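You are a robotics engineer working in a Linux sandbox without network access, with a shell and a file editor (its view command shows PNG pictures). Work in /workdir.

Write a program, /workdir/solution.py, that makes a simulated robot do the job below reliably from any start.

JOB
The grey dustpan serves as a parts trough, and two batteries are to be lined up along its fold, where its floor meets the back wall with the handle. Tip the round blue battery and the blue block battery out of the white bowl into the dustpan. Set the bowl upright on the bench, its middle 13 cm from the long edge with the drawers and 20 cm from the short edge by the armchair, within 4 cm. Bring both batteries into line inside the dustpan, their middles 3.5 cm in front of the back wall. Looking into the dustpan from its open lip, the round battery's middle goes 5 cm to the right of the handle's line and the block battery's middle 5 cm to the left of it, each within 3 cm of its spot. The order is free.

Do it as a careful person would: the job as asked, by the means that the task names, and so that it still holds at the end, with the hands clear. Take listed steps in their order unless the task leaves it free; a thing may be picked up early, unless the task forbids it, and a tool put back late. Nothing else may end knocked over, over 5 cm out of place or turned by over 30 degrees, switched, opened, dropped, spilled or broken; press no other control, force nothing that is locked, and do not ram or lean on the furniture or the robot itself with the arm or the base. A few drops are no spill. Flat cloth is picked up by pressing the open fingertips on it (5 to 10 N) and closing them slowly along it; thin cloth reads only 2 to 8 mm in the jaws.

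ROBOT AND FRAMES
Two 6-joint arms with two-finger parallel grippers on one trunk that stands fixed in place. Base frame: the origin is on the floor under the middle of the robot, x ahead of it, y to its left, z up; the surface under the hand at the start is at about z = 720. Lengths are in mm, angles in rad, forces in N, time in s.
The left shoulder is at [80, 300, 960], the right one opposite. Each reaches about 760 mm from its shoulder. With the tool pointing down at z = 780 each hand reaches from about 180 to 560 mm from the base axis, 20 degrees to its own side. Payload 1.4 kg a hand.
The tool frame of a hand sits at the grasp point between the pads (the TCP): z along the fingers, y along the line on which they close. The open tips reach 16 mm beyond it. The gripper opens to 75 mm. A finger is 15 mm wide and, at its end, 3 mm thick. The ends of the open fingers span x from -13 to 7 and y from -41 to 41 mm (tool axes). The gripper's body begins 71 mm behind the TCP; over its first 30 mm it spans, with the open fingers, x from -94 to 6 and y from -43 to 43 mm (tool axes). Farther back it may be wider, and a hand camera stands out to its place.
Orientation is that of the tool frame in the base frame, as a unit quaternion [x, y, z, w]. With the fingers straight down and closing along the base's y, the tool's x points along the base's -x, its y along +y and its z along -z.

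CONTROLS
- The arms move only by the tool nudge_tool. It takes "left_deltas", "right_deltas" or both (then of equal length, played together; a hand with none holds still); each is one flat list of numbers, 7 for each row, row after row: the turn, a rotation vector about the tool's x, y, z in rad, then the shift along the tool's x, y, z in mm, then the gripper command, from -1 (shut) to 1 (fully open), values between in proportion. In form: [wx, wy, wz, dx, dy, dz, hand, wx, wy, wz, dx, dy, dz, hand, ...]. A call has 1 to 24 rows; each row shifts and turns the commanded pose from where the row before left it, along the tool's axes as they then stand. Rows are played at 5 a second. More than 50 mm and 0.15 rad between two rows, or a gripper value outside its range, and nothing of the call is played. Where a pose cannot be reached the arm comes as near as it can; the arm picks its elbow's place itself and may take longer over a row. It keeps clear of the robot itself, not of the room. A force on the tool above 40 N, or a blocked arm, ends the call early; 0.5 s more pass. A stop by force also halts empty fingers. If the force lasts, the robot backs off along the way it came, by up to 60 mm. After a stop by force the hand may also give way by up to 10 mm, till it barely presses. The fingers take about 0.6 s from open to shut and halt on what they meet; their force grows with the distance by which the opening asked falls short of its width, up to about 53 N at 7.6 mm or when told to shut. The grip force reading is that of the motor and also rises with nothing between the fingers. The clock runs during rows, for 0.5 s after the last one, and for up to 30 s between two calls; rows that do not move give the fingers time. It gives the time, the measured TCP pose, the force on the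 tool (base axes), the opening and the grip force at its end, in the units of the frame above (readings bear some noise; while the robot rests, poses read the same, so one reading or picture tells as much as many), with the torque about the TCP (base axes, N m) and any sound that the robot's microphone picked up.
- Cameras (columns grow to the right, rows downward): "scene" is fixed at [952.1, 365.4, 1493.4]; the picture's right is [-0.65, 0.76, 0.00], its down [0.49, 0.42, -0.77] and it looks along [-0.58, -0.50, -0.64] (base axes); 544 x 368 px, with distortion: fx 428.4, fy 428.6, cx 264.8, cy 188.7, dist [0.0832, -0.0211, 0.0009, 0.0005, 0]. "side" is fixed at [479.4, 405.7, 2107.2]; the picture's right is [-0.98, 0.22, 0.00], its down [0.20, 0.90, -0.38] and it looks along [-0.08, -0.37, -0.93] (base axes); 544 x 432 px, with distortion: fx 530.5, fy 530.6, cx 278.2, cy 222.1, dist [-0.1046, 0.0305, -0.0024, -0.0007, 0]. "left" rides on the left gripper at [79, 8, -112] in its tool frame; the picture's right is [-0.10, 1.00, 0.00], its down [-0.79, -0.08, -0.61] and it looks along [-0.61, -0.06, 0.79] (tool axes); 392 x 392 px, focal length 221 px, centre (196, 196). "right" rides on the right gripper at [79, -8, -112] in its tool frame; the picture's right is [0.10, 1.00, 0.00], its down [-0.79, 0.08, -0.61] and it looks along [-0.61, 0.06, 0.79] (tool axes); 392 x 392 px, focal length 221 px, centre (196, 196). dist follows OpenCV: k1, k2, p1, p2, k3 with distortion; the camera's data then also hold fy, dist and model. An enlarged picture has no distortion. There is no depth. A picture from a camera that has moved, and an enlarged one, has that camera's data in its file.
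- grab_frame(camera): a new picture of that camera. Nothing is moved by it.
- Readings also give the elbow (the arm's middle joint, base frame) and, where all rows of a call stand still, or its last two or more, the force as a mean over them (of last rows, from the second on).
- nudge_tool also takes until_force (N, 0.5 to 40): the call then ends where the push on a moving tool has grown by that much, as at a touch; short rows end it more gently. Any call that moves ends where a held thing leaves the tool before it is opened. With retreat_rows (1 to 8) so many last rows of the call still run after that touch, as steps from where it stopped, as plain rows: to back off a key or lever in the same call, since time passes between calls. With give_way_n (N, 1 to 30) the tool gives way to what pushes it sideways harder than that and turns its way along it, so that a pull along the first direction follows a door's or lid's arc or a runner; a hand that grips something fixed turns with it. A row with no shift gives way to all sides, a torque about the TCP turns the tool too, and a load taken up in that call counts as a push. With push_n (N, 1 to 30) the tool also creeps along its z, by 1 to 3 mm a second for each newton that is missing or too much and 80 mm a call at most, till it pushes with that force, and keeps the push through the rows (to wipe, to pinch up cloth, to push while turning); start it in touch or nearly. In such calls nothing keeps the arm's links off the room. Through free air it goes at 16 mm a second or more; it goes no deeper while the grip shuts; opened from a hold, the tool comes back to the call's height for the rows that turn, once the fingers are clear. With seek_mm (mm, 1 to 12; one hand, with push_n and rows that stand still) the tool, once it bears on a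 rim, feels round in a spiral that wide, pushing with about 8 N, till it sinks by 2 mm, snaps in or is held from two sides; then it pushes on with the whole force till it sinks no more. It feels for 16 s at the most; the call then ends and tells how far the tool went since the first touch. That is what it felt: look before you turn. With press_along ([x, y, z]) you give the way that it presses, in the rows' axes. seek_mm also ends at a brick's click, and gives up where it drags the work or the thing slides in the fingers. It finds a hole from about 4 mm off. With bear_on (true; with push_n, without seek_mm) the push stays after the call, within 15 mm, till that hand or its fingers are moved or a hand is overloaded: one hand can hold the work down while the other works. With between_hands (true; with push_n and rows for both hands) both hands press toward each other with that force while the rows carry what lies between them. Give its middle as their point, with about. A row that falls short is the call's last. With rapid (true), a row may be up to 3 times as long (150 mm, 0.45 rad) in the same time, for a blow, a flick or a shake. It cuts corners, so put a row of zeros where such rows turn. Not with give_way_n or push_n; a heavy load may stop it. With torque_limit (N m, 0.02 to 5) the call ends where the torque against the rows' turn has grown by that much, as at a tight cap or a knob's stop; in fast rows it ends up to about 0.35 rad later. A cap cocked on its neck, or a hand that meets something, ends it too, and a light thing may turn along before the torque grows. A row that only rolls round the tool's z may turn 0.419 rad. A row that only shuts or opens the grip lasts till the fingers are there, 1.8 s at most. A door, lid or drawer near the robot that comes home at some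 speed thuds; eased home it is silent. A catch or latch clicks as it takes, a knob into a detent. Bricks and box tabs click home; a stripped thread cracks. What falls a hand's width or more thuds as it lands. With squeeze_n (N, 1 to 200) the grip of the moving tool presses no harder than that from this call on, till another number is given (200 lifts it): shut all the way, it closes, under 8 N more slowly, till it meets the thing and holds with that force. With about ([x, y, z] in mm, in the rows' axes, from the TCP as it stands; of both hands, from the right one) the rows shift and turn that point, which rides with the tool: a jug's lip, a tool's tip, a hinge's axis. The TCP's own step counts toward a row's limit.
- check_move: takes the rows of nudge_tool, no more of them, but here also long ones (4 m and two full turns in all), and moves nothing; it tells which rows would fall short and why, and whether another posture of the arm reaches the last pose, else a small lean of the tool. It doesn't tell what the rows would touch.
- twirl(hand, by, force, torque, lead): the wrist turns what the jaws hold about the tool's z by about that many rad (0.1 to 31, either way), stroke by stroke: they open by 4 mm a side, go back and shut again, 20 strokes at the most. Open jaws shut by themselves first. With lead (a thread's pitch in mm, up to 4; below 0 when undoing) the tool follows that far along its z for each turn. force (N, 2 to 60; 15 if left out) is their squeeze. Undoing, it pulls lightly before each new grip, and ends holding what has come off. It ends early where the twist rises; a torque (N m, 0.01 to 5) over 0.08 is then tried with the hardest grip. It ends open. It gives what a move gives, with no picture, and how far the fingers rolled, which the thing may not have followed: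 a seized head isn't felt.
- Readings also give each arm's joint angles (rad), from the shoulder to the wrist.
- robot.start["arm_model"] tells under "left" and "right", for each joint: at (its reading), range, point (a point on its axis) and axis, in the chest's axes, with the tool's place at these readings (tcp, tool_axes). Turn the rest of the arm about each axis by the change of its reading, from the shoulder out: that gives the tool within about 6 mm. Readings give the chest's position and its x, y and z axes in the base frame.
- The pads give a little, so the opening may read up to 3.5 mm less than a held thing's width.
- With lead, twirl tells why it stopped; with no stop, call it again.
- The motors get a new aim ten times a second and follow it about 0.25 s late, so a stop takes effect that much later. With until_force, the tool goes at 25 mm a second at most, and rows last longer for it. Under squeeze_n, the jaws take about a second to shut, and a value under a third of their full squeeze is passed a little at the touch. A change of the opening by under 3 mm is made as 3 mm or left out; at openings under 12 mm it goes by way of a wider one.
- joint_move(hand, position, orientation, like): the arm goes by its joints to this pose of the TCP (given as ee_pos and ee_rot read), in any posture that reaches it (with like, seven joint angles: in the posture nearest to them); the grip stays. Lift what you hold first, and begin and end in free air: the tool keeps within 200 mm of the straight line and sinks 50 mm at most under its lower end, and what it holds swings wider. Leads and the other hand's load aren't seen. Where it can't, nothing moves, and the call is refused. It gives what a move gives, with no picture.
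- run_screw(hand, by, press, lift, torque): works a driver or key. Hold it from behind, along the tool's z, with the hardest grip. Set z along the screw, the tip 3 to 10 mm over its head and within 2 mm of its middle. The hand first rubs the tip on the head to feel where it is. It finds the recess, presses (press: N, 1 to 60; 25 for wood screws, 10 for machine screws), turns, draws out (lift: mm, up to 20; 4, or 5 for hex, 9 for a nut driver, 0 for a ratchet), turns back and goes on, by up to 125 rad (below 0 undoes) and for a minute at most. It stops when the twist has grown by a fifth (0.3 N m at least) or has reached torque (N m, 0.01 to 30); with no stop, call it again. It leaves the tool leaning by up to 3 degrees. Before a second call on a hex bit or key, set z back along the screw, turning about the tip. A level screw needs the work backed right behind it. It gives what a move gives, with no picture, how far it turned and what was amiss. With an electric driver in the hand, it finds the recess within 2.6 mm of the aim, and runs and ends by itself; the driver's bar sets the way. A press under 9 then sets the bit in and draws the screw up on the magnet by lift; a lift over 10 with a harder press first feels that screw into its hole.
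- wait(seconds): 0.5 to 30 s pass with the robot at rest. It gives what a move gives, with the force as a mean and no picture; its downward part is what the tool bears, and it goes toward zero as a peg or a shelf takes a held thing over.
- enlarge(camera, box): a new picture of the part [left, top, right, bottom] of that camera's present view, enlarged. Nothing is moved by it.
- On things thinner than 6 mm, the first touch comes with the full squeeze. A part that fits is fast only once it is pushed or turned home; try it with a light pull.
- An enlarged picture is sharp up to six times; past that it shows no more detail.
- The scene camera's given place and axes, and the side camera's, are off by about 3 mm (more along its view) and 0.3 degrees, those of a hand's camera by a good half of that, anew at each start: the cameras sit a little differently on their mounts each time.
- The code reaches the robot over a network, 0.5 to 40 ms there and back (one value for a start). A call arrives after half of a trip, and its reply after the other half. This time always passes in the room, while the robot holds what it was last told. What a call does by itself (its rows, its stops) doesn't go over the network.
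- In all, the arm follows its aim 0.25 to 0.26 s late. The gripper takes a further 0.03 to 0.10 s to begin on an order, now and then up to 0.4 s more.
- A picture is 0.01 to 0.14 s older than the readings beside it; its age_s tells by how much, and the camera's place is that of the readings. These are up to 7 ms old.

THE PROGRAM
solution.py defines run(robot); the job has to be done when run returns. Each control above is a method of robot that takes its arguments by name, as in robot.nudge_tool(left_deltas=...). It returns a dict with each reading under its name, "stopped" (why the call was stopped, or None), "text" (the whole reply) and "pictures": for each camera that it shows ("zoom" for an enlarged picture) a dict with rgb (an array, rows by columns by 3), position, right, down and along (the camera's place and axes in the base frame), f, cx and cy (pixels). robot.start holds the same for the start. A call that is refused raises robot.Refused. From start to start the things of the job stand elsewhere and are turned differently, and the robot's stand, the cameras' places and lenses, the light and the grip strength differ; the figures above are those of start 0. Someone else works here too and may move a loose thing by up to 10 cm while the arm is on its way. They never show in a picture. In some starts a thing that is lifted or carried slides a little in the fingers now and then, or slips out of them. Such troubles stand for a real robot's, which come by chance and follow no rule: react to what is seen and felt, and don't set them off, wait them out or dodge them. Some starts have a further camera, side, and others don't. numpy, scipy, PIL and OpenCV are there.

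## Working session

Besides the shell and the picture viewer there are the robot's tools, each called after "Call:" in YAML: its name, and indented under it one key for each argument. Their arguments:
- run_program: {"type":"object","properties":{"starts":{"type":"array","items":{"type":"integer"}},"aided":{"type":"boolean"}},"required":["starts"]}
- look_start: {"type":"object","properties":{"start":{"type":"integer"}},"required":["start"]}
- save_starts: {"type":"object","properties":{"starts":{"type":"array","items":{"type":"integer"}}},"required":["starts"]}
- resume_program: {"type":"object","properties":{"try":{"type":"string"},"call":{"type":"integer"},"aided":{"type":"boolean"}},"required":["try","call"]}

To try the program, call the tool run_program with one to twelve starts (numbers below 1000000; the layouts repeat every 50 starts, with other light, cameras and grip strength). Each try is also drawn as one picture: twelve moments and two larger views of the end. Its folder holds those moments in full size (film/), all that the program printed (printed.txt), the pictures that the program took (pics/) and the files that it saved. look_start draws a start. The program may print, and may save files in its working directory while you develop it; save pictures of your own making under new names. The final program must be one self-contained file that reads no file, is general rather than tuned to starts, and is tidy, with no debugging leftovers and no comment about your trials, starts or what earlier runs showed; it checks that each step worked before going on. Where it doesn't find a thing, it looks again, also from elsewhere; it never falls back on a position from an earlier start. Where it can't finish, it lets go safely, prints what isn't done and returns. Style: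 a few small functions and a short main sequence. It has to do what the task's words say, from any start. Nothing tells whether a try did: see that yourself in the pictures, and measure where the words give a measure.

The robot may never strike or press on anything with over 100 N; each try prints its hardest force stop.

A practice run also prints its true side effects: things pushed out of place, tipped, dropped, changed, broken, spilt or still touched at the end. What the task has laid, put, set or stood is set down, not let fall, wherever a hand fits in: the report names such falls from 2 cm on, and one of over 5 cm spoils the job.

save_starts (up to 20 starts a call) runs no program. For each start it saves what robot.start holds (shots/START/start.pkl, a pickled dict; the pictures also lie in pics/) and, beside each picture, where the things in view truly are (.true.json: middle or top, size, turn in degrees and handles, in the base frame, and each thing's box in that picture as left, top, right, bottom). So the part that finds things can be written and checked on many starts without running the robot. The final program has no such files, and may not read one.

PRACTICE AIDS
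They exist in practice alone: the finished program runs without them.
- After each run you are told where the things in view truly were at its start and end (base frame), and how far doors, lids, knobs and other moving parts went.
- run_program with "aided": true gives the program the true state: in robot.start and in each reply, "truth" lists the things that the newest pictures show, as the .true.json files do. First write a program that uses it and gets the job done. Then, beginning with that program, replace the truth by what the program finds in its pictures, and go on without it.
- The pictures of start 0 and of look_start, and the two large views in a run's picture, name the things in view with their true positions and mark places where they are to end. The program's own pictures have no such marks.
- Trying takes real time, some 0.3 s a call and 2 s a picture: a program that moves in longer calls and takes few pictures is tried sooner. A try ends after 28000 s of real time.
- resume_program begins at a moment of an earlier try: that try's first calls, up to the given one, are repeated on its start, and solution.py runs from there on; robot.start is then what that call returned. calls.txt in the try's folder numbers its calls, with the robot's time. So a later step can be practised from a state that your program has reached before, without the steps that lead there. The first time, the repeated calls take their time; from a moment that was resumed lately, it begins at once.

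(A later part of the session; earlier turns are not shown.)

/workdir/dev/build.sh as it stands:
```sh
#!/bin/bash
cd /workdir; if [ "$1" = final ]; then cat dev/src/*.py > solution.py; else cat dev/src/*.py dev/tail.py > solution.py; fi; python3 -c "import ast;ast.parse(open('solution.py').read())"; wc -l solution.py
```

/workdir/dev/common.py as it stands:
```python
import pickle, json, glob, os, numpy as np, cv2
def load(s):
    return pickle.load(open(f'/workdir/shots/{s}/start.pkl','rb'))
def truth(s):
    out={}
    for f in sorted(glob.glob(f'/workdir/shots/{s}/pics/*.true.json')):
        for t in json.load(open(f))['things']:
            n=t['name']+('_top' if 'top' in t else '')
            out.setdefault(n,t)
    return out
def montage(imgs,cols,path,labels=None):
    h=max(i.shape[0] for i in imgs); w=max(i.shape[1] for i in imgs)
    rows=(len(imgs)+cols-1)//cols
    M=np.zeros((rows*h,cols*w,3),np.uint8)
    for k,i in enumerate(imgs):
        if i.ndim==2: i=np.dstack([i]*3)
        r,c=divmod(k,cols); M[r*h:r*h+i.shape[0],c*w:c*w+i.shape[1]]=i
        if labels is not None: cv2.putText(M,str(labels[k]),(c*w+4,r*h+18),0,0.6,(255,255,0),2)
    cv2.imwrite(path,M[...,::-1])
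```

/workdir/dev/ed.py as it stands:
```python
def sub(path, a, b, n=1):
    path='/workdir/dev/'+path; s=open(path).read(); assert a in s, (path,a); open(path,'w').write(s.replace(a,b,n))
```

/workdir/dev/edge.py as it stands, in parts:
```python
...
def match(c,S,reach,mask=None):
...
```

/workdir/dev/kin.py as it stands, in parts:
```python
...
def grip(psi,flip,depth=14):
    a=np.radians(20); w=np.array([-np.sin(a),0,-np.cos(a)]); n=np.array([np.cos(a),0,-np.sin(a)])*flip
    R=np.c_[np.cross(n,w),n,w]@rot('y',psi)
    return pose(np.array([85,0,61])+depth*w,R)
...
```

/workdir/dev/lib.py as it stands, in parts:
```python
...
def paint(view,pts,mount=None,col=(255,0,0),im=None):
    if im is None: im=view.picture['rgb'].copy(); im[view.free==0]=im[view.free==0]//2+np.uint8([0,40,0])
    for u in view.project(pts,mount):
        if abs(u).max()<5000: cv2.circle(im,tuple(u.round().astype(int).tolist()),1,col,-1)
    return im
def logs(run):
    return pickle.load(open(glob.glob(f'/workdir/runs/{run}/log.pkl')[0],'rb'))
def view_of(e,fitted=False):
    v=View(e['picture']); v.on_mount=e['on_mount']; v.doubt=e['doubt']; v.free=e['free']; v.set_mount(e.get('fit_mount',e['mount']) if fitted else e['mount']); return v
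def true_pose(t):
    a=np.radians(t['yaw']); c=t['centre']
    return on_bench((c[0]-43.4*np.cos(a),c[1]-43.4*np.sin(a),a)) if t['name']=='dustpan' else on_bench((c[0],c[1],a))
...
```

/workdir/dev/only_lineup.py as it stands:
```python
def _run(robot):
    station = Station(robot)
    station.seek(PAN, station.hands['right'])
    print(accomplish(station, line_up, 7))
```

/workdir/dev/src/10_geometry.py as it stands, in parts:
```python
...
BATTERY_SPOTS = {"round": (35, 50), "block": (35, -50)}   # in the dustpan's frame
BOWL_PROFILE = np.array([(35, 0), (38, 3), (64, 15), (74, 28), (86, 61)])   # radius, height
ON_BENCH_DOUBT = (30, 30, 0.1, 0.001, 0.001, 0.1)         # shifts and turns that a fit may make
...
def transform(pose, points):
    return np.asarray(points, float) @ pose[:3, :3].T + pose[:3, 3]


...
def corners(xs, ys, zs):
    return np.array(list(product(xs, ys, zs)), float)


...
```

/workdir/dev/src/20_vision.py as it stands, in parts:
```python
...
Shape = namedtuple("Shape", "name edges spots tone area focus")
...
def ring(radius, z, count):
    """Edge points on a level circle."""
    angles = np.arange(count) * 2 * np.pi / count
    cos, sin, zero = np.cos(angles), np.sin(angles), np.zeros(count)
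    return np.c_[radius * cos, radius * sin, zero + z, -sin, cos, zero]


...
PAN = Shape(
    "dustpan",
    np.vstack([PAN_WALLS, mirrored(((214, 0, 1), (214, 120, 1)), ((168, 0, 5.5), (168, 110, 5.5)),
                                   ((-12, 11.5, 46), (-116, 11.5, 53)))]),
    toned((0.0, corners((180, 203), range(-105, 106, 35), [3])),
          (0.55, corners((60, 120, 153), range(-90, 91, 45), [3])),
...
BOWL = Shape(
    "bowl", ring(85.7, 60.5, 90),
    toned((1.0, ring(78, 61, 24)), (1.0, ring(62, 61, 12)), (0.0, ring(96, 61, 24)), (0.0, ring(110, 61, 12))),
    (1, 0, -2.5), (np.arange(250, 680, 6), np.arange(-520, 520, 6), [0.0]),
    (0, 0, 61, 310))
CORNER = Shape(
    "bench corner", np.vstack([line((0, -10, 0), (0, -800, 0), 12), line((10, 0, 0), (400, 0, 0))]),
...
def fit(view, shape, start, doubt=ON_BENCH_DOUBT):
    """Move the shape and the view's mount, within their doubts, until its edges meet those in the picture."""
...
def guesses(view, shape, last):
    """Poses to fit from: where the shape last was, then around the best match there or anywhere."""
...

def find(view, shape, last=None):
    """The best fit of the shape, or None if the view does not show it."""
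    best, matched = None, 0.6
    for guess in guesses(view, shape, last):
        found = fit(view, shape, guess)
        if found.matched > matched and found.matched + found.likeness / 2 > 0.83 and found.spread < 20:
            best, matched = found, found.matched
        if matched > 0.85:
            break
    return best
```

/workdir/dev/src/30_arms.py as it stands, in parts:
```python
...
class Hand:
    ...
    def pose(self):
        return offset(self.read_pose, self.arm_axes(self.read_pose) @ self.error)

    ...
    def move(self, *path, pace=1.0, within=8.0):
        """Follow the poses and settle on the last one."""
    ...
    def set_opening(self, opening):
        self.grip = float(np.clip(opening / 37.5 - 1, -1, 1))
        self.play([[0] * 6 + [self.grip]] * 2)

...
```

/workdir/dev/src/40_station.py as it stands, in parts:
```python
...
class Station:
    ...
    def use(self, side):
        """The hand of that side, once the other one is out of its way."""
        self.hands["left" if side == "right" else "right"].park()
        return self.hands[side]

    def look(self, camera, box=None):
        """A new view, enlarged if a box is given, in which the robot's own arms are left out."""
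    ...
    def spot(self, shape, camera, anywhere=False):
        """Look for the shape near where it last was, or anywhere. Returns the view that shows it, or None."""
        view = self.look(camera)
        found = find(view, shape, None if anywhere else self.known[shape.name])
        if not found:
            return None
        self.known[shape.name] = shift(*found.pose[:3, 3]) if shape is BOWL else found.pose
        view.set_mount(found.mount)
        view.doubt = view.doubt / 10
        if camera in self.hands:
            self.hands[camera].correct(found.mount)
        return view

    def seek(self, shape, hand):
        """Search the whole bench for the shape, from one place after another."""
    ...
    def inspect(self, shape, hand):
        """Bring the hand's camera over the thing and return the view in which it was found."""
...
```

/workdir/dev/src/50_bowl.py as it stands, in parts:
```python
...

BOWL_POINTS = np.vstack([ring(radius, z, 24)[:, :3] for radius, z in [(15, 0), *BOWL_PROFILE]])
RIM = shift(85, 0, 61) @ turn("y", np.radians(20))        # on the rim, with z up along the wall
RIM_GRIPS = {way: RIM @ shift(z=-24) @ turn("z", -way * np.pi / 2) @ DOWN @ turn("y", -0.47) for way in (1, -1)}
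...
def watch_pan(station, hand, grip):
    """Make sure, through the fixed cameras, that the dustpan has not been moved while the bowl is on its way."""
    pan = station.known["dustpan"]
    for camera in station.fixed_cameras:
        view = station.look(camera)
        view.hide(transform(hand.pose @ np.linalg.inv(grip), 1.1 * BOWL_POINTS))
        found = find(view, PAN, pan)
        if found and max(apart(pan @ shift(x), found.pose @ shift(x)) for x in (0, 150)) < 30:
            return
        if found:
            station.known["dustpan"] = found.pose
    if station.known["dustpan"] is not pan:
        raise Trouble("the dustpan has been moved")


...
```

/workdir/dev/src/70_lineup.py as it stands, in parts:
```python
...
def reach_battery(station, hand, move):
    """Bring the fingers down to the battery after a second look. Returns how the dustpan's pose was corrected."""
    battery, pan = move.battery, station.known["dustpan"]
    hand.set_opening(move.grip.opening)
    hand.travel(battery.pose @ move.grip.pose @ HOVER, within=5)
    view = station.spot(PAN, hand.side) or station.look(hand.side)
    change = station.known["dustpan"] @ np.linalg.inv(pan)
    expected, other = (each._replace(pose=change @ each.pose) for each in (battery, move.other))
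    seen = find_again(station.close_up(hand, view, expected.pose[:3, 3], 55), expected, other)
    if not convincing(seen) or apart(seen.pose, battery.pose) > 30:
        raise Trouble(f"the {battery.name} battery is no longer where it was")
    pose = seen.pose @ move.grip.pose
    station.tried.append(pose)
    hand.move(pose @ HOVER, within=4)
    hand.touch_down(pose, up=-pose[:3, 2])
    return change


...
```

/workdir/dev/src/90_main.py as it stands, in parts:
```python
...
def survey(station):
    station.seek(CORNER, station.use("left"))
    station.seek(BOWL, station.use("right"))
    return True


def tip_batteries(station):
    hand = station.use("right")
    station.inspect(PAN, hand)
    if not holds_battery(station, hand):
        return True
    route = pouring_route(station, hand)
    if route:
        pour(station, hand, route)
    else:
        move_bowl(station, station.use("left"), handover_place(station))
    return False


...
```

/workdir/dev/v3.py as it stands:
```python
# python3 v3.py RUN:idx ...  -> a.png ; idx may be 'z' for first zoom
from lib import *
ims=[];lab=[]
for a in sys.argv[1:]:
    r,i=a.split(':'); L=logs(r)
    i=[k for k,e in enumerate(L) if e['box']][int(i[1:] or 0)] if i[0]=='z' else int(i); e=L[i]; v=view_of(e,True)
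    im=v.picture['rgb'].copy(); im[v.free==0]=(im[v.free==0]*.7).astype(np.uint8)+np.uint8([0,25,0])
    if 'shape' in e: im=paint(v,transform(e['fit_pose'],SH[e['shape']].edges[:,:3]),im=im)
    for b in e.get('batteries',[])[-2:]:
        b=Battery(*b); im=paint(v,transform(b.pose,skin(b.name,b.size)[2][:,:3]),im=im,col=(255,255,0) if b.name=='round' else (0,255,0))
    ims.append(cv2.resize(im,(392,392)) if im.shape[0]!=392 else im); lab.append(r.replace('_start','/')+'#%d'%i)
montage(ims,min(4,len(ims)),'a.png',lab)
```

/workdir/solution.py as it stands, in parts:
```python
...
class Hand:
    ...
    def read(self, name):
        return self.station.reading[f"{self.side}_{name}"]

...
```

View /workdir/dev/a.png

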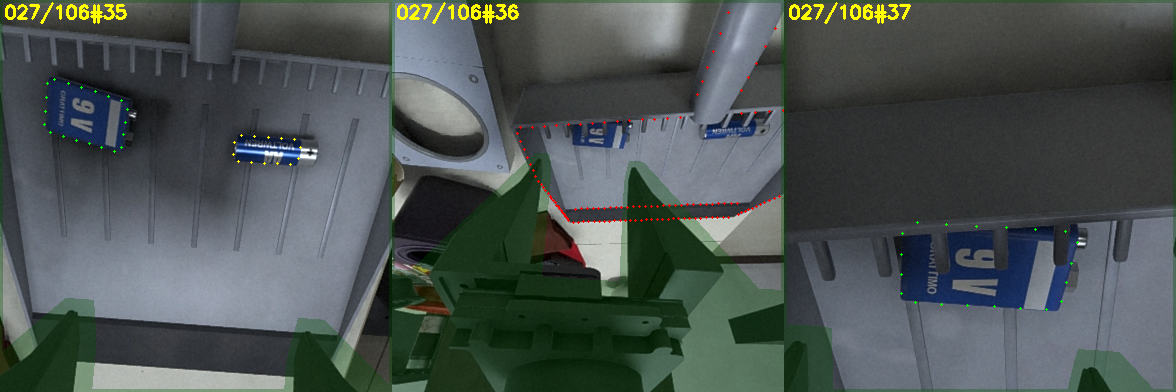

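```bash
cd /workdir/dev; python3 - <<'E'
from ed import sub
f='src/70_lineup.py'
sub(f,'''    station.tried.append(pose)
''','')
sub(f,'''    hand.set_opening(move.grip.opening)
''','''    station.tried.append(battery.pose @ move.grip.pose)
    hand.set_opening(move.grip.opening)
''')
E
grep -n "^#\|spot\|^>\|FAULT\|holds" ../runs/027_start110/log.txt | cut -c1-120 | sed -n 28,120p | grep -v "^[0-9]*:#.*look s" | head -70
```

```text
64:   spot dustpan NOT FOUND
66:   spot dustpan NOT FOUND
68:#13 look right  t=-1 bow(480,-96,755|15,7) dus(460,-258,752|90,0) aa (544,-190,731|-58,142) blo(450,-247,732|-9,90)
69:   spot dustpan NOT FOUND
71:   spot dustpan NOT FOUND
73:   spot dustpan NOT FOUND
75:#16 look right  t=-1 bow(480,-96,755|15,7) dus(460,-258,752|90,0) aa (544,-190,731|-58,142) blo(450,-247,732|-9,90)
76:   spot dustpan NOT FOUND
78:   spot dustpan NOT FOUND
80:   spot dustpan NOT FOUND
82:#19 look right  t=-1 bow(480,-96,755|15,7) dus(460,-258,752|90,0) aa (544,-190,731|-58,142) blo(450,-247,732|-9,90)
83:   spot dustpan [ 472. -308.] 86.3 err [12. -7.] [0.78 0.24 8.58] err [-1. -2. -4.] [ 1.  -2.  -1.2]
85:#20 look right  t=-1 bow(480,-96,755|15,7) dus(460,-258,752|90,0) aa (544,-190,731|-58,142) blo(450,-247,732|-9,90)
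86:   spot dustpan NOT FOUND
88:   spot dustpan NOT FOUND
90:   spot dustpan NOT FOUND
92:#23 look right  t=-1 bow(480,-96,755|15,7) dus(460,-258,752|90,0) aa (544,-190,731|-58,142) blo(450,-247,732|-9,90)
93:   spot dustpan NOT FOUND
95:   spot dustpan NOT FOUND
97:   spot dustpan NOT FOUND
99:#26 look right  t=-1 bow(480,-96,755|15,7) dus(460,-258,752|90,0) aa (544,-190,731|-58,142) blo(450,-247,732|-9,90)
100:   spot dustpan NOT FOUND
102:   spot dustpan NOT FOUND
104:   spot dustpan NOT FOUND
106:#29 look right  t=-1 bow(480,-96,755|15,7) dus(460,-258,752|90,0) aa (544,-190,731|-58,142) blo(450,-247,732|-9,90)
107:   spot dustpan [ 474. -311.] 86.0 err [14. -9.] [0.79 0.21 8.53] err [-1. -3. -6.] [ 1.2 -2.2 -1.6]
109:#30 look right  t=-1 bow(480,-96,755|15,7) dus(460,-258,752|90,0) aa (544,-190,731|-58,142) blo(450,-247,732|-9,90)
110:   spot dustpan NOT FOUND
112:   spot dustpan NOT FOUND
114:   spot dustpan NOT FOUND
116:#33 look right  t=-1 bow(480,-96,755|15,7) dus(460,-258,752|90,0) aa (544,-190,731|-58,142) blo(450,-247,732|-9,90)
117:   spot dustpan NOT FOUND
119:   spot dustpan NOT FOUND
121:   spot dustpan NOT FOUND
123:#36 look right  t=-1 bow(480,-96,755|15,7) dus(460,-258,752|90,0) aa (544,-190,731|-58,142) blo(450,-247,732|-9,90)
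124:   spot dustpan NOT FOUND
126:   spot dustpan NOT FOUND
128:   spot dustpan NOT FOUND
130:#39 look right  t=-1 bow(480,-96,755|15,7) dus(460,-258,752|90,0) aa (544,-190,731|-58,142) blo(450,-247,732|-9,90)
131:   spot dustpan [ 474. -311.] 85.6 err [ 14. -10.] [0.78 0.25 8.52] err [-0. -3. -6.] [ 1.2 -2.  -1.9]
133:#40 look right  t=-1 bow(480,-96,755|15,7) dus(460,-258,752|90,0) aa (544,-190,731|-58,142) blo(450,-247,732|-9,90)
134:   spot dustpan [ 459. -310.] 84.7 err [-1. -9.] [0.75 0.19 7.2 ] err [ 0. -3.  7.] [-0.6 -1.6 -2.6]
136:#41 look right  t=-1 bow(480,-96,755|15,7) dus(460,-258,752|90,0) aa (544,-190,731|-58,142) blo(450,-247,732|-9,90)
137:   spot bowl NOT FOUND
139:   spot bowl [482. -87.] 0.0 err [2. 9.] [0.66 0.83 6.27]
141:#43 look right  t=-1 bow(480,-96,755|15,7) dus(460,-258,752|90,0) aa (544,-190,731|-58,142) blo(450,-247,732|-9,90)
142:   spot bowl [484. -83.] 0.0 err [ 4. 13.] [0.95 0.71 7.33] err [-0. -3. -4.] [ 5.1 -3.6 -2.7]
143:#44 look right [130, 32, 222, 123] t=-1 bow(480,-96,755|15,7) dus(460,-258,752|90,0) aa (544,-190,731|-58,142) blo(4
144:   holds False
145:> put_bowl_away
148:#45 look left  t=-1 bow(480,-96,755|15,7) dus(460,-258,752|90,0) aa (544,-190,731|-58,142) blo(450,-247,732|-9,90)
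149:   spot bench corner [314. 482.] 2.9 err  [ 0.93  0.79 13.23] err [0. 0. 0.] [-1.   1.6 -0. ]
151:#46 look left  t=-1 bow(480,-96,755|15,7) dus(460,-258,752|90,0) aa (544,-190,731|-58,142) blo(450,-247,732|-9,90)
152:   spot bowl [478. -81.] 0.0 err [-2. 15.] [0.94 0.58 7.21] err [ 1. -1. -4.] [5.4 6.4 0. ]
154:#47 look left  t=-1 bow(480,-96,755|15,7) dus(460,-258,752|90,0) aa (544,-190,731|-58,142) blo(450,-247,732|-9,90)
155:   spot bowl [480. -77.] 0.0 err [ 0. 19.] [0.94 0.6  7.22] err [ 2. -1. -6.] [6.5 6.9 0. ]
156:> grip_bowl
161:#48 look left  t=-1 bow(480,-96,755|15,7) dus(460,-258,752|90,0) aa (544,-190,731|-58,142) blo(450,-247,732|-9,90)
162:   spot bowl [477. -90.] 0.0 err [-3.  6.] [0.9  0.69 7.87] err [ 1. -1. -7.] [7.9 6.3 0.1]
167:> set_bowl_down
193:> put_bowl_away
196:#49 look left  t=-1 bow(466,285,751|51,0) dus(460,-258,752|90,0) aa (544,-190,731|-58,142) blo(450,-247,732|-9,90)
197:   spot bench corner [296. 533.] 1.8 err  [ 0.93  0.7  15.25] err [ 1. -2. -8.] [7.9 4.1 0.8]
199:#50 look left  t=-1 bow(466,285,751|51,0) dus(460,-258,752|90,0) aa (544,-190,731|-58,142) blo(450,-247,732|-9,90)
200:   spot bench corner [286. 526.] 1.0 err  [ 0.93  0.81 13.17] err [ 1. -1. -7.] [7.6 5.2 0.7]
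202:#51 look left  t=-1 bow(466,285,751|51,0) dus(460,-258,752|90,0) aa (544,-190,731|-58,142) blo(450,-247,732|-9,90)
203:   spot bowl [463. 288.] 0.0 err [-3.  3.] [0.93 0.64 7.42] err [ 1. -1.  1.] [1.4 3.2 0.9]
205:#52 look left  t=-1 bow(466,285,751|51,0) dus(460,-258,752|90,0) aa (544,-190,731|-58,142) blo(450,-247,732|-9,90)
206:   spot bowl [464. 285.] 0.0 err [-2. -0.] [0.93 0.57 7.27] err [ 1. -1.  1.] [0.3 2.8 0.9]
207:> grip_bowl
```

```bash
cd /workdir/dev; cat > t30.py <<'E'
from lib import *
for run,ks in (('027_start110',(10,11,12,13,16,20,40)),('027_start106',range(9,14))):
  L=logs(run)
  for k in ks:
    e=L[k]
    if e['box'] or 'dustpan' not in e['truth']: continue
    o=[]
    for hide in (0,1):
        v=view_of(e); v.free=v.free.copy()
        if hide: v.hide(transform(true_pose(e['truth']['bowl']),1.1*BOWL_POINTS))
        f=fit(v,PAN,e['known']['dustpan']); o+=[np.round(f[2:],2),(f.pose-true_pose(e['truth']['dustpan']))[:2,3].round()]
    print(run,k,e['camera'],*o)
E
python3 t30.py; python3 v3.py 027_start110:10 027_start110:20 027_start110:11
```

```text
027_start110 10 right [0.67 0.17 7.72] [-12.  -6.] [0.85 0.09 7.8 ] [-12.  -7.]
027_start110 11 scene [0.58 0.02 6.22] [5. 4.] [0.86 0.37 6.25] [5. 4.]
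027_start110 12 side [0.57 0.04 7.05] [4. 0.] [0.75 0.39 7.05] [4. 0.]
027_start110 13 right [0.73 0.31 7.62] [-1. -6.] [0.9  0.57 7.64] [-1. -6.]
027_start110 16 right [0.66 0.19 9.71] [-8. -7.] [0.91 0.45 9.76] [-10.  -9.]
027_start110 20 right [0.5  0.08 7.35] [18. -7.] [ 0.56 -0.    7.4 ] [18. -8.]
027_start110 40 right [0.56 0.18 7.48] [ 25. -12.] [0.64 0.27 7.64] [ 23. -12.]
027_start106 9 scene [0.86 0.54 5.88] [12.  3.] [0.88 0.5  5.88] [12.  3.]
027_start106 10 right [0.76 0.14 7.63] [11. -3.] [0.85 0.07 7.76] [11. -3.]
027_start106 11 right [ 0.2  -0.18 16.42] [17.  4.] [ 0.45  0.   29.37] [18. -1.]
027_start106 12 scene [0.68 0.19 5.85] [12.  3.] [0.85 0.47 5.86] [12.  3.]
027_start106 13 right [ 0.51  0.07 11.71] [18. -2.] [ 0.89  0.07 14.21] [17. -2.]
```

View /workdir/dev/a.png

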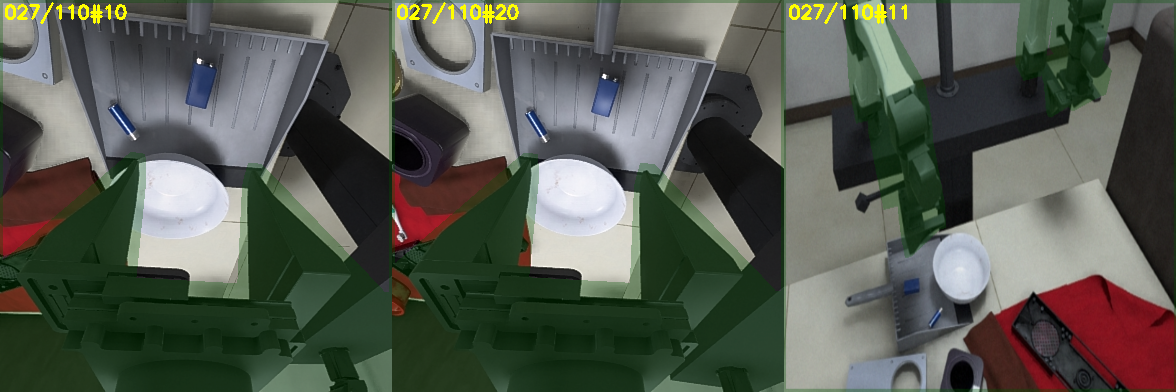

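```bash
cd /workdir/dev; python3 - <<'E'
from ed import sub
f='src/40_station.py'
sub(f,'''        view = self.look(camera)
        found = find(''','''        view = self.look(camera)
        if shape is PAN:
            view.hide(transform(self.known["bowl"], BOWL_COVER))
        found = find(''')
f='src/50_bowl.py'
sub(f,'''BOWL_POINTS = np.vstack([ring(radius, z, 24)[:, :3] for radius, z in [(15, 0), *BOWL_PROFILE]])
''','')
sub(f,'1.1 * BOWL_POINTS','BOWL_COVER')
sub('src/20_vision.py','''CORNER = Shape(''','''BOWL_POINTS = np.vstack([ring(radius, z, 24)[:, :3] for radius, z in BOWL_PROFILE])
BOWL_COVER = 1.1 * BOWL_POINTS
CORNER = Shape(''')
sub('src/10_geometry.py','BOWL_PROFILE = np.array([(35, 0), (38, 3), (64, 15), (74, 28), (86, 61)])   # radius, height','BOWL_PROFILE = [(15, 0), (35, 0), (38, 3), (64, 15), (74, 28), (86, 61)]   # radius, height')
f='src/90_main.py'
sub(f,'''    station.seek(CORNER, station.use("left"))
    station.seek(BOWL, station.use("right"))
''','''    station.seek(CORNER, station.use("left"))
''')
sub(f,'''    station.inspect(PAN, hand)
    if not holds''','''    station.seek(BOWL, hand)
    station.inspect(PAN, hand)
    if not holds''')
E
grep -n "BOWL_PROFILE" src/*; cat src/90_main.py | head -30; ./build.sh
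```

```text
src/10_geometry.py:21:BOWL_PROFILE = [(15, 0), (35, 0), (38, 3), (64, 15), (74, 28), (86, 61)]   # radius, height
src/20_vision.py:111:BOWL_POINTS = np.vstack([ring(radius, z, 24)[:, :3] for radius, z in BOWL_PROFILE])


# ---------------------------------------------------------------- the job
# Each step looks whether its goal is reached. If not, it makes one attempt and returns False.

def survey(station):
    station.seek(CORNER, station.use("left"))
    return True


def tip_batteries(station):
    hand = station.use("right")
    station.seek(BOWL, hand)
    station.inspect(PAN, hand)
    if not holds_battery(station, hand):
        return True
    route = pouring_route(station, hand)
    if route:
        pour(station, hand, route)
    else:
        move_bowl(station, station.use("left"), handover_place(station))
    return False


def put_bowl_away(station):
    """The bowl and the bench's corner are best measured in one picture, where the camera's own error drops out."""
    hand = station.use("left")
    seen = find(station.inspect(CORNER, hand), BOWL, station.known.get("bowl"))
    if seen and seen.matched > 0.75:
        station.known["bowl"] = shift(*seen.pose[:3, 3])
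1220 solution.py
```

```bash
cd /workdir/dev; cat > t31.py <<'E'
# false bowls in hand views, searched anywhere, true bowl hidden
from lib import *
rng=np.random.default_rng(0); R=sorted(glob.glob('/workdir/runs/02[236]*/log.pkl')); out=[]; n=0
for r in R[int(sys.argv[1])::2]:
    L=pickle.load(open(r,'rb')); K=[k for k,e in enumerate(L) if not e['box']]
    for k in rng.choice(K,9,replace=False):
        e=L[k]; v=view_of(e); v.free=v.free.copy()
        T=e['truth'].get('bowl') or [x['truth']['bowl'] for x in L[:k+1] if 'bowl' in x['truth']][-1]
        v.hide(transform(true_pose(T),corners((-95,95),(-95,95),(0,75)))); n+=1
        f=find(v,BOWL)
        if f: print(r[14:25],k,e['camera'],np.round(f[2:],2),f.pose[:2,3].round(),T['centre'],flush=True); out.append(paint(v,transform(f.pose,BOWL.edges[:,:3]),f.mount))
print(n)
if out: montage([cv2.resize(i,(392,392)) for i in out[:4]],min(4,len(out)),'ab'[int(sys.argv[1])]+'.png',['']*4)
E
(timeout 550 python3 t31.py 0 > o1.txt & timeout 550 python3 t31.py 1 > o2.txt; wait); cat o1.txt o2.txt
```

```text
022_start25 16 left [ 0.65  0.37 15.25] [ 616. -118.] [456.0, 277.0, 751.0]
022_start33 31 left [ 0.66  0.35 14.78] [627. -87.] [456.0, 287.0, 751.0]
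022_start33 25 right [0.67 0.38 8.5 ] [ 626. -310.] [456.0, 287.0, 751.0]
023_start28 13 left [ 0.69  0.55 16.11] [568. -87.] [397.0, 25.0, 751.0]
023_start34 15 left [ 0.69  0.33 17.94] [625.  56.] [406.0, -2.0, 751.0]
023_start34 16 left [ 0.69  0.33 16.3 ] [571. -49.] [395.0, 356.0, 751.0]
023_start34 4 right [ 0.79  0.37 13.97] [359. 174.] [354.0, 131.0, 751.0]
023_start36 0 left [ 0.74  0.35 15.98] [639.  67.] [427.0, 48.0, 751.0]
026_start57 17 left [ 0.71  0.38 12.56] [624. 108.] [436.0, 305.0, 751.0]
026_start57 10 right [ 0.69  0.33 12.84] [625.  85.] [437.0, 78.0, 751.0]
026_start61 11 right [ 0.66  0.36 14.21] [ 626. -317.] [443.0, 22.0, 751.0]
144
022_start32 31 left [ 0.68  0.32 15.35] [655. -53.] [449.0, 335.0, 751.0]
022_start32 6 right [ 0.75  0.28 11.44] [653. 178.] [425.0, 194.0, 751.0]
022_start37 17 left [ 0.64  0.39 13.8 ] [662. -84.] [450.0, 272.0, 751.0]
022_start37 30 left [ 0.67  0.48 14.44] [654. -73.] [452.0, 281.0, 751.0]
023_start29 19 left [ 0.72  0.23 13.03] [638. 187.] [442.0, 314.0, 751.0]
023_start50 13 left [ 0.68  0.45 16.01] [626. -89.] [458.0, 12.0, 751.0]
023_start50 15 left [ 0.63  0.42 19.61] [ 598. -409.] [433.0, 81.0, 751.0]
026_start54 11 right [ 0.7   0.39 13.59] [ 609. -304.] [453.0, 21.0, 751.0]
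026_start58 16 left [ 0.83  0.06 13.82] [592.   9.] [393.0, 130.0, 751.0]
026_start58 19 left [ 0.82  0.16 15.19] [660. -52.] [407.0, 327.0, 751.0]
026_start58 18 left [ 0.68  0.4  18.53] [ 524. -331.] [393.0, 130.0, 751.0]
026_start60 9 scene [0.64 0.43 9.27] [ 509. -159.] [466.0, -105.0, 782.0]
144
```

```bash
cd /workdir/dev; python3 - <<'E'
from ed import sub
f='src/20_vision.py'
s=open('/workdir/dev/'+f).read(); i=s.index('def find(view')
s=s[:i]+'''def find(view, shape, last=None):
    """The best fit of the shape, or None if the view does not show it. Without a last pose it takes more proof."""
    best, matched = None, 0.6
    for guess in guesses(view, shape, last):
        found = fit(view, shape, guess)
        proof = found.matched + found.likeness / 2 - found.spread / 50
        if found.matched > matched and proof > (0.8 if last is None else 0.7):
            best, matched = found, found.matched
        if matched > 0.85:
            break
    return best
'''
open('/workdir/dev/'+f,'w').write(s)
sub('src/90_main.py','station.known.get("bowl")','station.known["bowl"]')
E
cat > t32.py <<'E'
import glob,re,sys,numpy as np
R={}
for f in glob.glob('/workdir/runs/%s*/log.txt'%sys.argv[1]):
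    cam=None
    for l in open(f):
        m=re.match(r'#\d+ look (\w+)',l)
        if m: cam=m.group(1)
        m=re.match(r'\s+spot (\D+) \[.*?\[ *(0\.\d+) +(-?[01]\.\d*) +([\d.]+) *\]',l)
        if m: R.setdefault((m.group(1),cam in('left','right')),[]).append(float(m.group(2))+float(m.group(3))/2-float(m.group(4))/50)
for k,v in sorted(R.items()): print(k,len(v),np.sort(v)[:8].round(2))
E
python3 t32.py '02[2-6]'; ./build.sh; cat faults.py >> ../solution.py
```

```text
('bench corner', True) 144 [0.92 0.93 0.96 0.99 1.02 1.02 1.03 1.03]
('bowl', False) 51 [0.91 1.13 1.16 1.16 1.19 1.19 1.19 1.19]
('bowl', True) 191 [0.84 0.9  0.9  0.92 0.92 0.93 0.94 0.95]
('dustpan', False) 32 [1.1  1.12 1.14 1.14 1.14 1.15 1.16 1.17]
('dustpan', True) 294 [0.74 0.83 0.83 0.83 0.85 0.86 0.86 0.87]
1221 solution.py
```

Call:
run_program:
  starts: [106,110]
  aided: true

```text
start 106: the program ran to its end; ended at 324 s after 250 calls; force stops 0; side effects: none; picture: runs/028_start106/film.png
truly, at the start (base frame, mm): bowl middle [457.0, 113.0, 751.0], turned -174.0 degrees; dustpan middle [460.0, -258.0, 752.0], turned 90.0 degrees; aa battery middle [459.0, 93.0, 732.0], turned -174.0 degrees; dustpan top [460.0, -220.0, 725.0], turned 90.0 degrees; block battery middle [456.0, 128.0, 749.0], turned -174.0 degrees
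truly, at the end (base frame, mm): bowl middle [450.0, 278.0, 751.0], turned 92.0 degrees; dustpan middle [460.0, -258.0, 752.0], turned 90.0 degrees; aa battery middle [410.0, -269.0, 730.0], turned 180.0 degrees; dustpan top [460.0, -221.0, 725.0], turned 90.0 degrees; block battery middle [510.0, -267.0, 732.0], turned 90.0 degrees; speaker panel middle [642.0, -340.0, 732.0], turned -102.0 degrees; middle bench drawer middle [498.0, -295.0, 586.0], slid to 0.0 (shut 0.0, open 330.0)
truly, parts that move: middle bench drawer slides from 0 (shut) to 330 (open) mm: 0 at the start, 0 to 0 on the way, 0 at the end; left bench drawer slides from 0 (shut) to 330 (open) mm: 0 at the start, 0 to 0 on the way, 0 at the end
tilt45
tip_batteries: slipped bowl
line_up: slipped bat
Done.

start 110: the program ran to its end; ended at 394 s after 314 calls; force stops 0; side effects: none; picture: runs/028_start110/film.png
truly, at the start (base frame, mm): bowl middle [459.0, 116.0, 751.0], turned 103.0 degrees; dustpan middle [460.0, -258.0, 752.0], turned 90.0 degrees; aa battery middle [439.0, 112.0, 732.0], turned 103.0 degrees; dustpan top [460.0, -220.0, 725.0], turned 90.0 degrees; block battery middle [474.0, 119.0, 749.0], turned 103.0 degrees
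truly, at the end (base frame, mm): bowl middle [461.0, 292.0, 751.0], turned 14.0 degrees; dustpan middle [459.0, -258.0, 752.0], turned 90.0 degrees; aa battery middle [405.0, -266.0, 731.0], turned 0.0 degrees; dustpan top [459.0, -220.0, 725.0], turned 90.0 degrees; block battery middle [505.0, -265.0, 732.0], turned -90.0 degrees; speaker panel middle [642.0, -340.0, 732.0], turned -102.0 degrees; middle bench drawer middle [498.0, -295.0, 586.0], slid to 0.0 (shut 0.0, open 330.0)
truly, parts that move: middle bench drawer slides from 0 (shut) to 330 (open) mm: 0 at the start, 0 to 0 on the way, 0 at the end; left bench drawer slides from 0 (shut) to 330 (open) mm: 0 at the start, 0 to 0 on the way, 0 at the end
tilt95
tip_batteries: slipped bowl
line_up: slipped bat
Done.
```

```bash
cd /workdir/dev; sed -i "s/    station.seek(PAN, station.hands\['right'\])/    station.seek(BOWL, station.hands['right']); station.seek(PAN, station.hands['right'])/" only_lineup.py; grep -v "nudge\|wait" ../runs/027_start106/calls.txt | sed -n 35,38p; ./build.sh; cat only_lineup.py >> ../solution.py
```

```text
203 268.8 s grab_frame
204 268.9 s enlarge
208 274.9 s grab_frame
209 275.0 s enlarge
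1221 solution.py
```

Call:
resume_program:
  try: "027_start106"
  call: 204
  aided: true

```text
start 106: the program ran to its end; ended at 269 s after 1 calls; force stops 0; side effects: none; picture: runs/029_start106/film.png
truly, at the start (base frame, mm): bowl middle [457.0, 113.0, 751.0], turned -174.0 degrees; dustpan middle [460.0, -258.0, 752.0], turned 90.0 degrees; aa battery middle [459.0, 93.0, 732.0], turned -174.0 degrees; dustpan top [460.0, -220.0, 725.0], turned 90.0 degrees; block battery middle [456.0, 128.0, 749.0], turned -174.0 degrees
truly, at the end (base frame, mm): bowl middle [449.0, 282.0, 751.0], turned 102.0 degrees; dustpan middle [460.0, -258.0, 752.0], turned 90.0 degrees; aa battery middle [416.0, -258.0, 731.0], turned 0.0 degrees; dustpan top [460.0, -220.0, 725.0], turned 90.0 degrees; block battery middle [525.0, -267.0, 732.0], turned 80.0 degrees; speaker panel middle [642.0, -340.0, 732.0], turned -102.0 degrees; speaker cabinet middle [715.0, -158.0, 760.0], turned -122.0 degrees; middle bench drawer middle [498.0, -295.0, 586.0], slid to 0.0 (shut 0.0, open 330.0); jar lid middle [786.0, -248.0, 786.0], turned -90.0 degrees; towel middle [703.0, -41.0, 730.0], its own corners [[802.0, 46.0, 724.0], [818.0, -102.0, 723.0], [607.0, -127.0, 723.0], [583.0, -28.0, 724.0]], 43% lying open; jar middle [786.0, -248.0, 754.0], turned -90.0 degrees
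truly, parts that move: middle bench drawer slides from 0 (shut) to 330 (open) mm: 0 at the start, 0 to 0 on the way, 0 at the end; left bench drawer slides from 0 (shut) to 330 (open) mm: 0 at the start, 0 to 0 on the way, 0 at the end
     ~~~^^^^^^^^^^^^^^^
  File "solution.py", line 530, in look
    reply = self.robot.enlarge(camera=camera, box=box) if box else self.robot.grab_frame(camera=camera)
                                                                   ~~~~~~~~~~~~~~~~~~~~~^^^^^^^^^^^^^^^
  File "solution.py", line 1211, in g
    STATE['pic'] = f(**k); return STATE['pic']
                   ~^^^^^
           ~~~~~~~~~~~~^^
Refused: no such camera
```

```bash
cd /workdir/dev; sed -i "s/    station.seek(BOWL, station.hands\['right'\]); /    station.fixed_cameras = ['scene']; station.known['bowl'] = shift(450, 290, 720); /" only_lineup.py; cat only_lineup.py; ./build.sh; cat only_lineup.py >> ../solution.py
```

```text
def _run(robot):
    station = Station(robot)
    station.fixed_cameras = ['scene']; station.known['bowl'] = shift(450, 290, 720); station.seek(PAN, station.hands['right'])
    print(accomplish(station, line_up, 7))
1221 solution.py
```

Call:
resume_program:
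  try: "027_start106"
  call: 204
  aided: true

```text
start 106: the program ran to its end; ended at 323 s after 52 calls; force stops 0; side effects: none; picture: runs/030_start106/film.png
truly, at the start (base frame, mm): bowl middle [457.0, 113.0, 751.0], turned -174.0 degrees; dustpan middle [460.0, -258.0, 752.0], turned 90.0 degrees; aa battery middle [459.0, 93.0, 732.0], turned -174.0 degrees; dustpan top [460.0, -220.0, 725.0], turned 90.0 degrees; block battery middle [456.0, 128.0, 749.0], turned -174.0 degrees
truly, at the end (base frame, mm): bowl middle [449.0, 282.0, 751.0], turned 102.0 degrees; dustpan middle [460.0, -258.0, 752.0], turned 90.0 degrees; aa battery middle [416.0, -258.0, 731.0], turned 0.0 degrees; dustpan top [460.0, -220.0, 725.0], turned 90.0 degrees; block battery middle [512.0, -268.0, 732.0], turned 91.0 degrees; speaker panel middle [642.0, -340.0, 732.0], turned -102.0 degrees; speaker cabinet middle [715.0, -158.0, 760.0], turned -122.0 degrees; middle bench drawer middle [498.0, -295.0, 586.0], slid to 0.0 (shut 0.0, open 330.0); jar lid middle [786.0, -248.0, 786.0], turned -90.0 degrees; towel middle [703.0, -41.0, 730.0], its own corners [[802.0, 46.0, 724.0], [818.0, -102.0, 723.0], [607.0, -127.0, 723.0], [583.0, -28.0, 724.0]], 43% lying open; jar middle [786.0, -248.0, 754.0], turned -90.0 degrees
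truly, parts that move: middle bench drawer slides from 0 (shut) to 330 (open) mm: 0 at the start, 0 to 0 on the way, 0 at the end
line_up: the block battery is no longer where it was
True
```

```bash
cd /workdir/dev; ./build.sh; tail -3 ../solution.py; grep -c FAULT ../solution.py; ls ../runs | tail -4; awk 'length>120{print FILENAME":"FNR": "length}' src/*.py
```

```text
1221 solution.py
    finally:
        note('cpu', time.process_time() - t0)
        pickle.dump(LOG, open('log.pkl', 'wb')); open('log.txt', 'w').write('\n'.join(TXT) + '\n')
0
028_start106
028_start110
029_start106
030_start106
```

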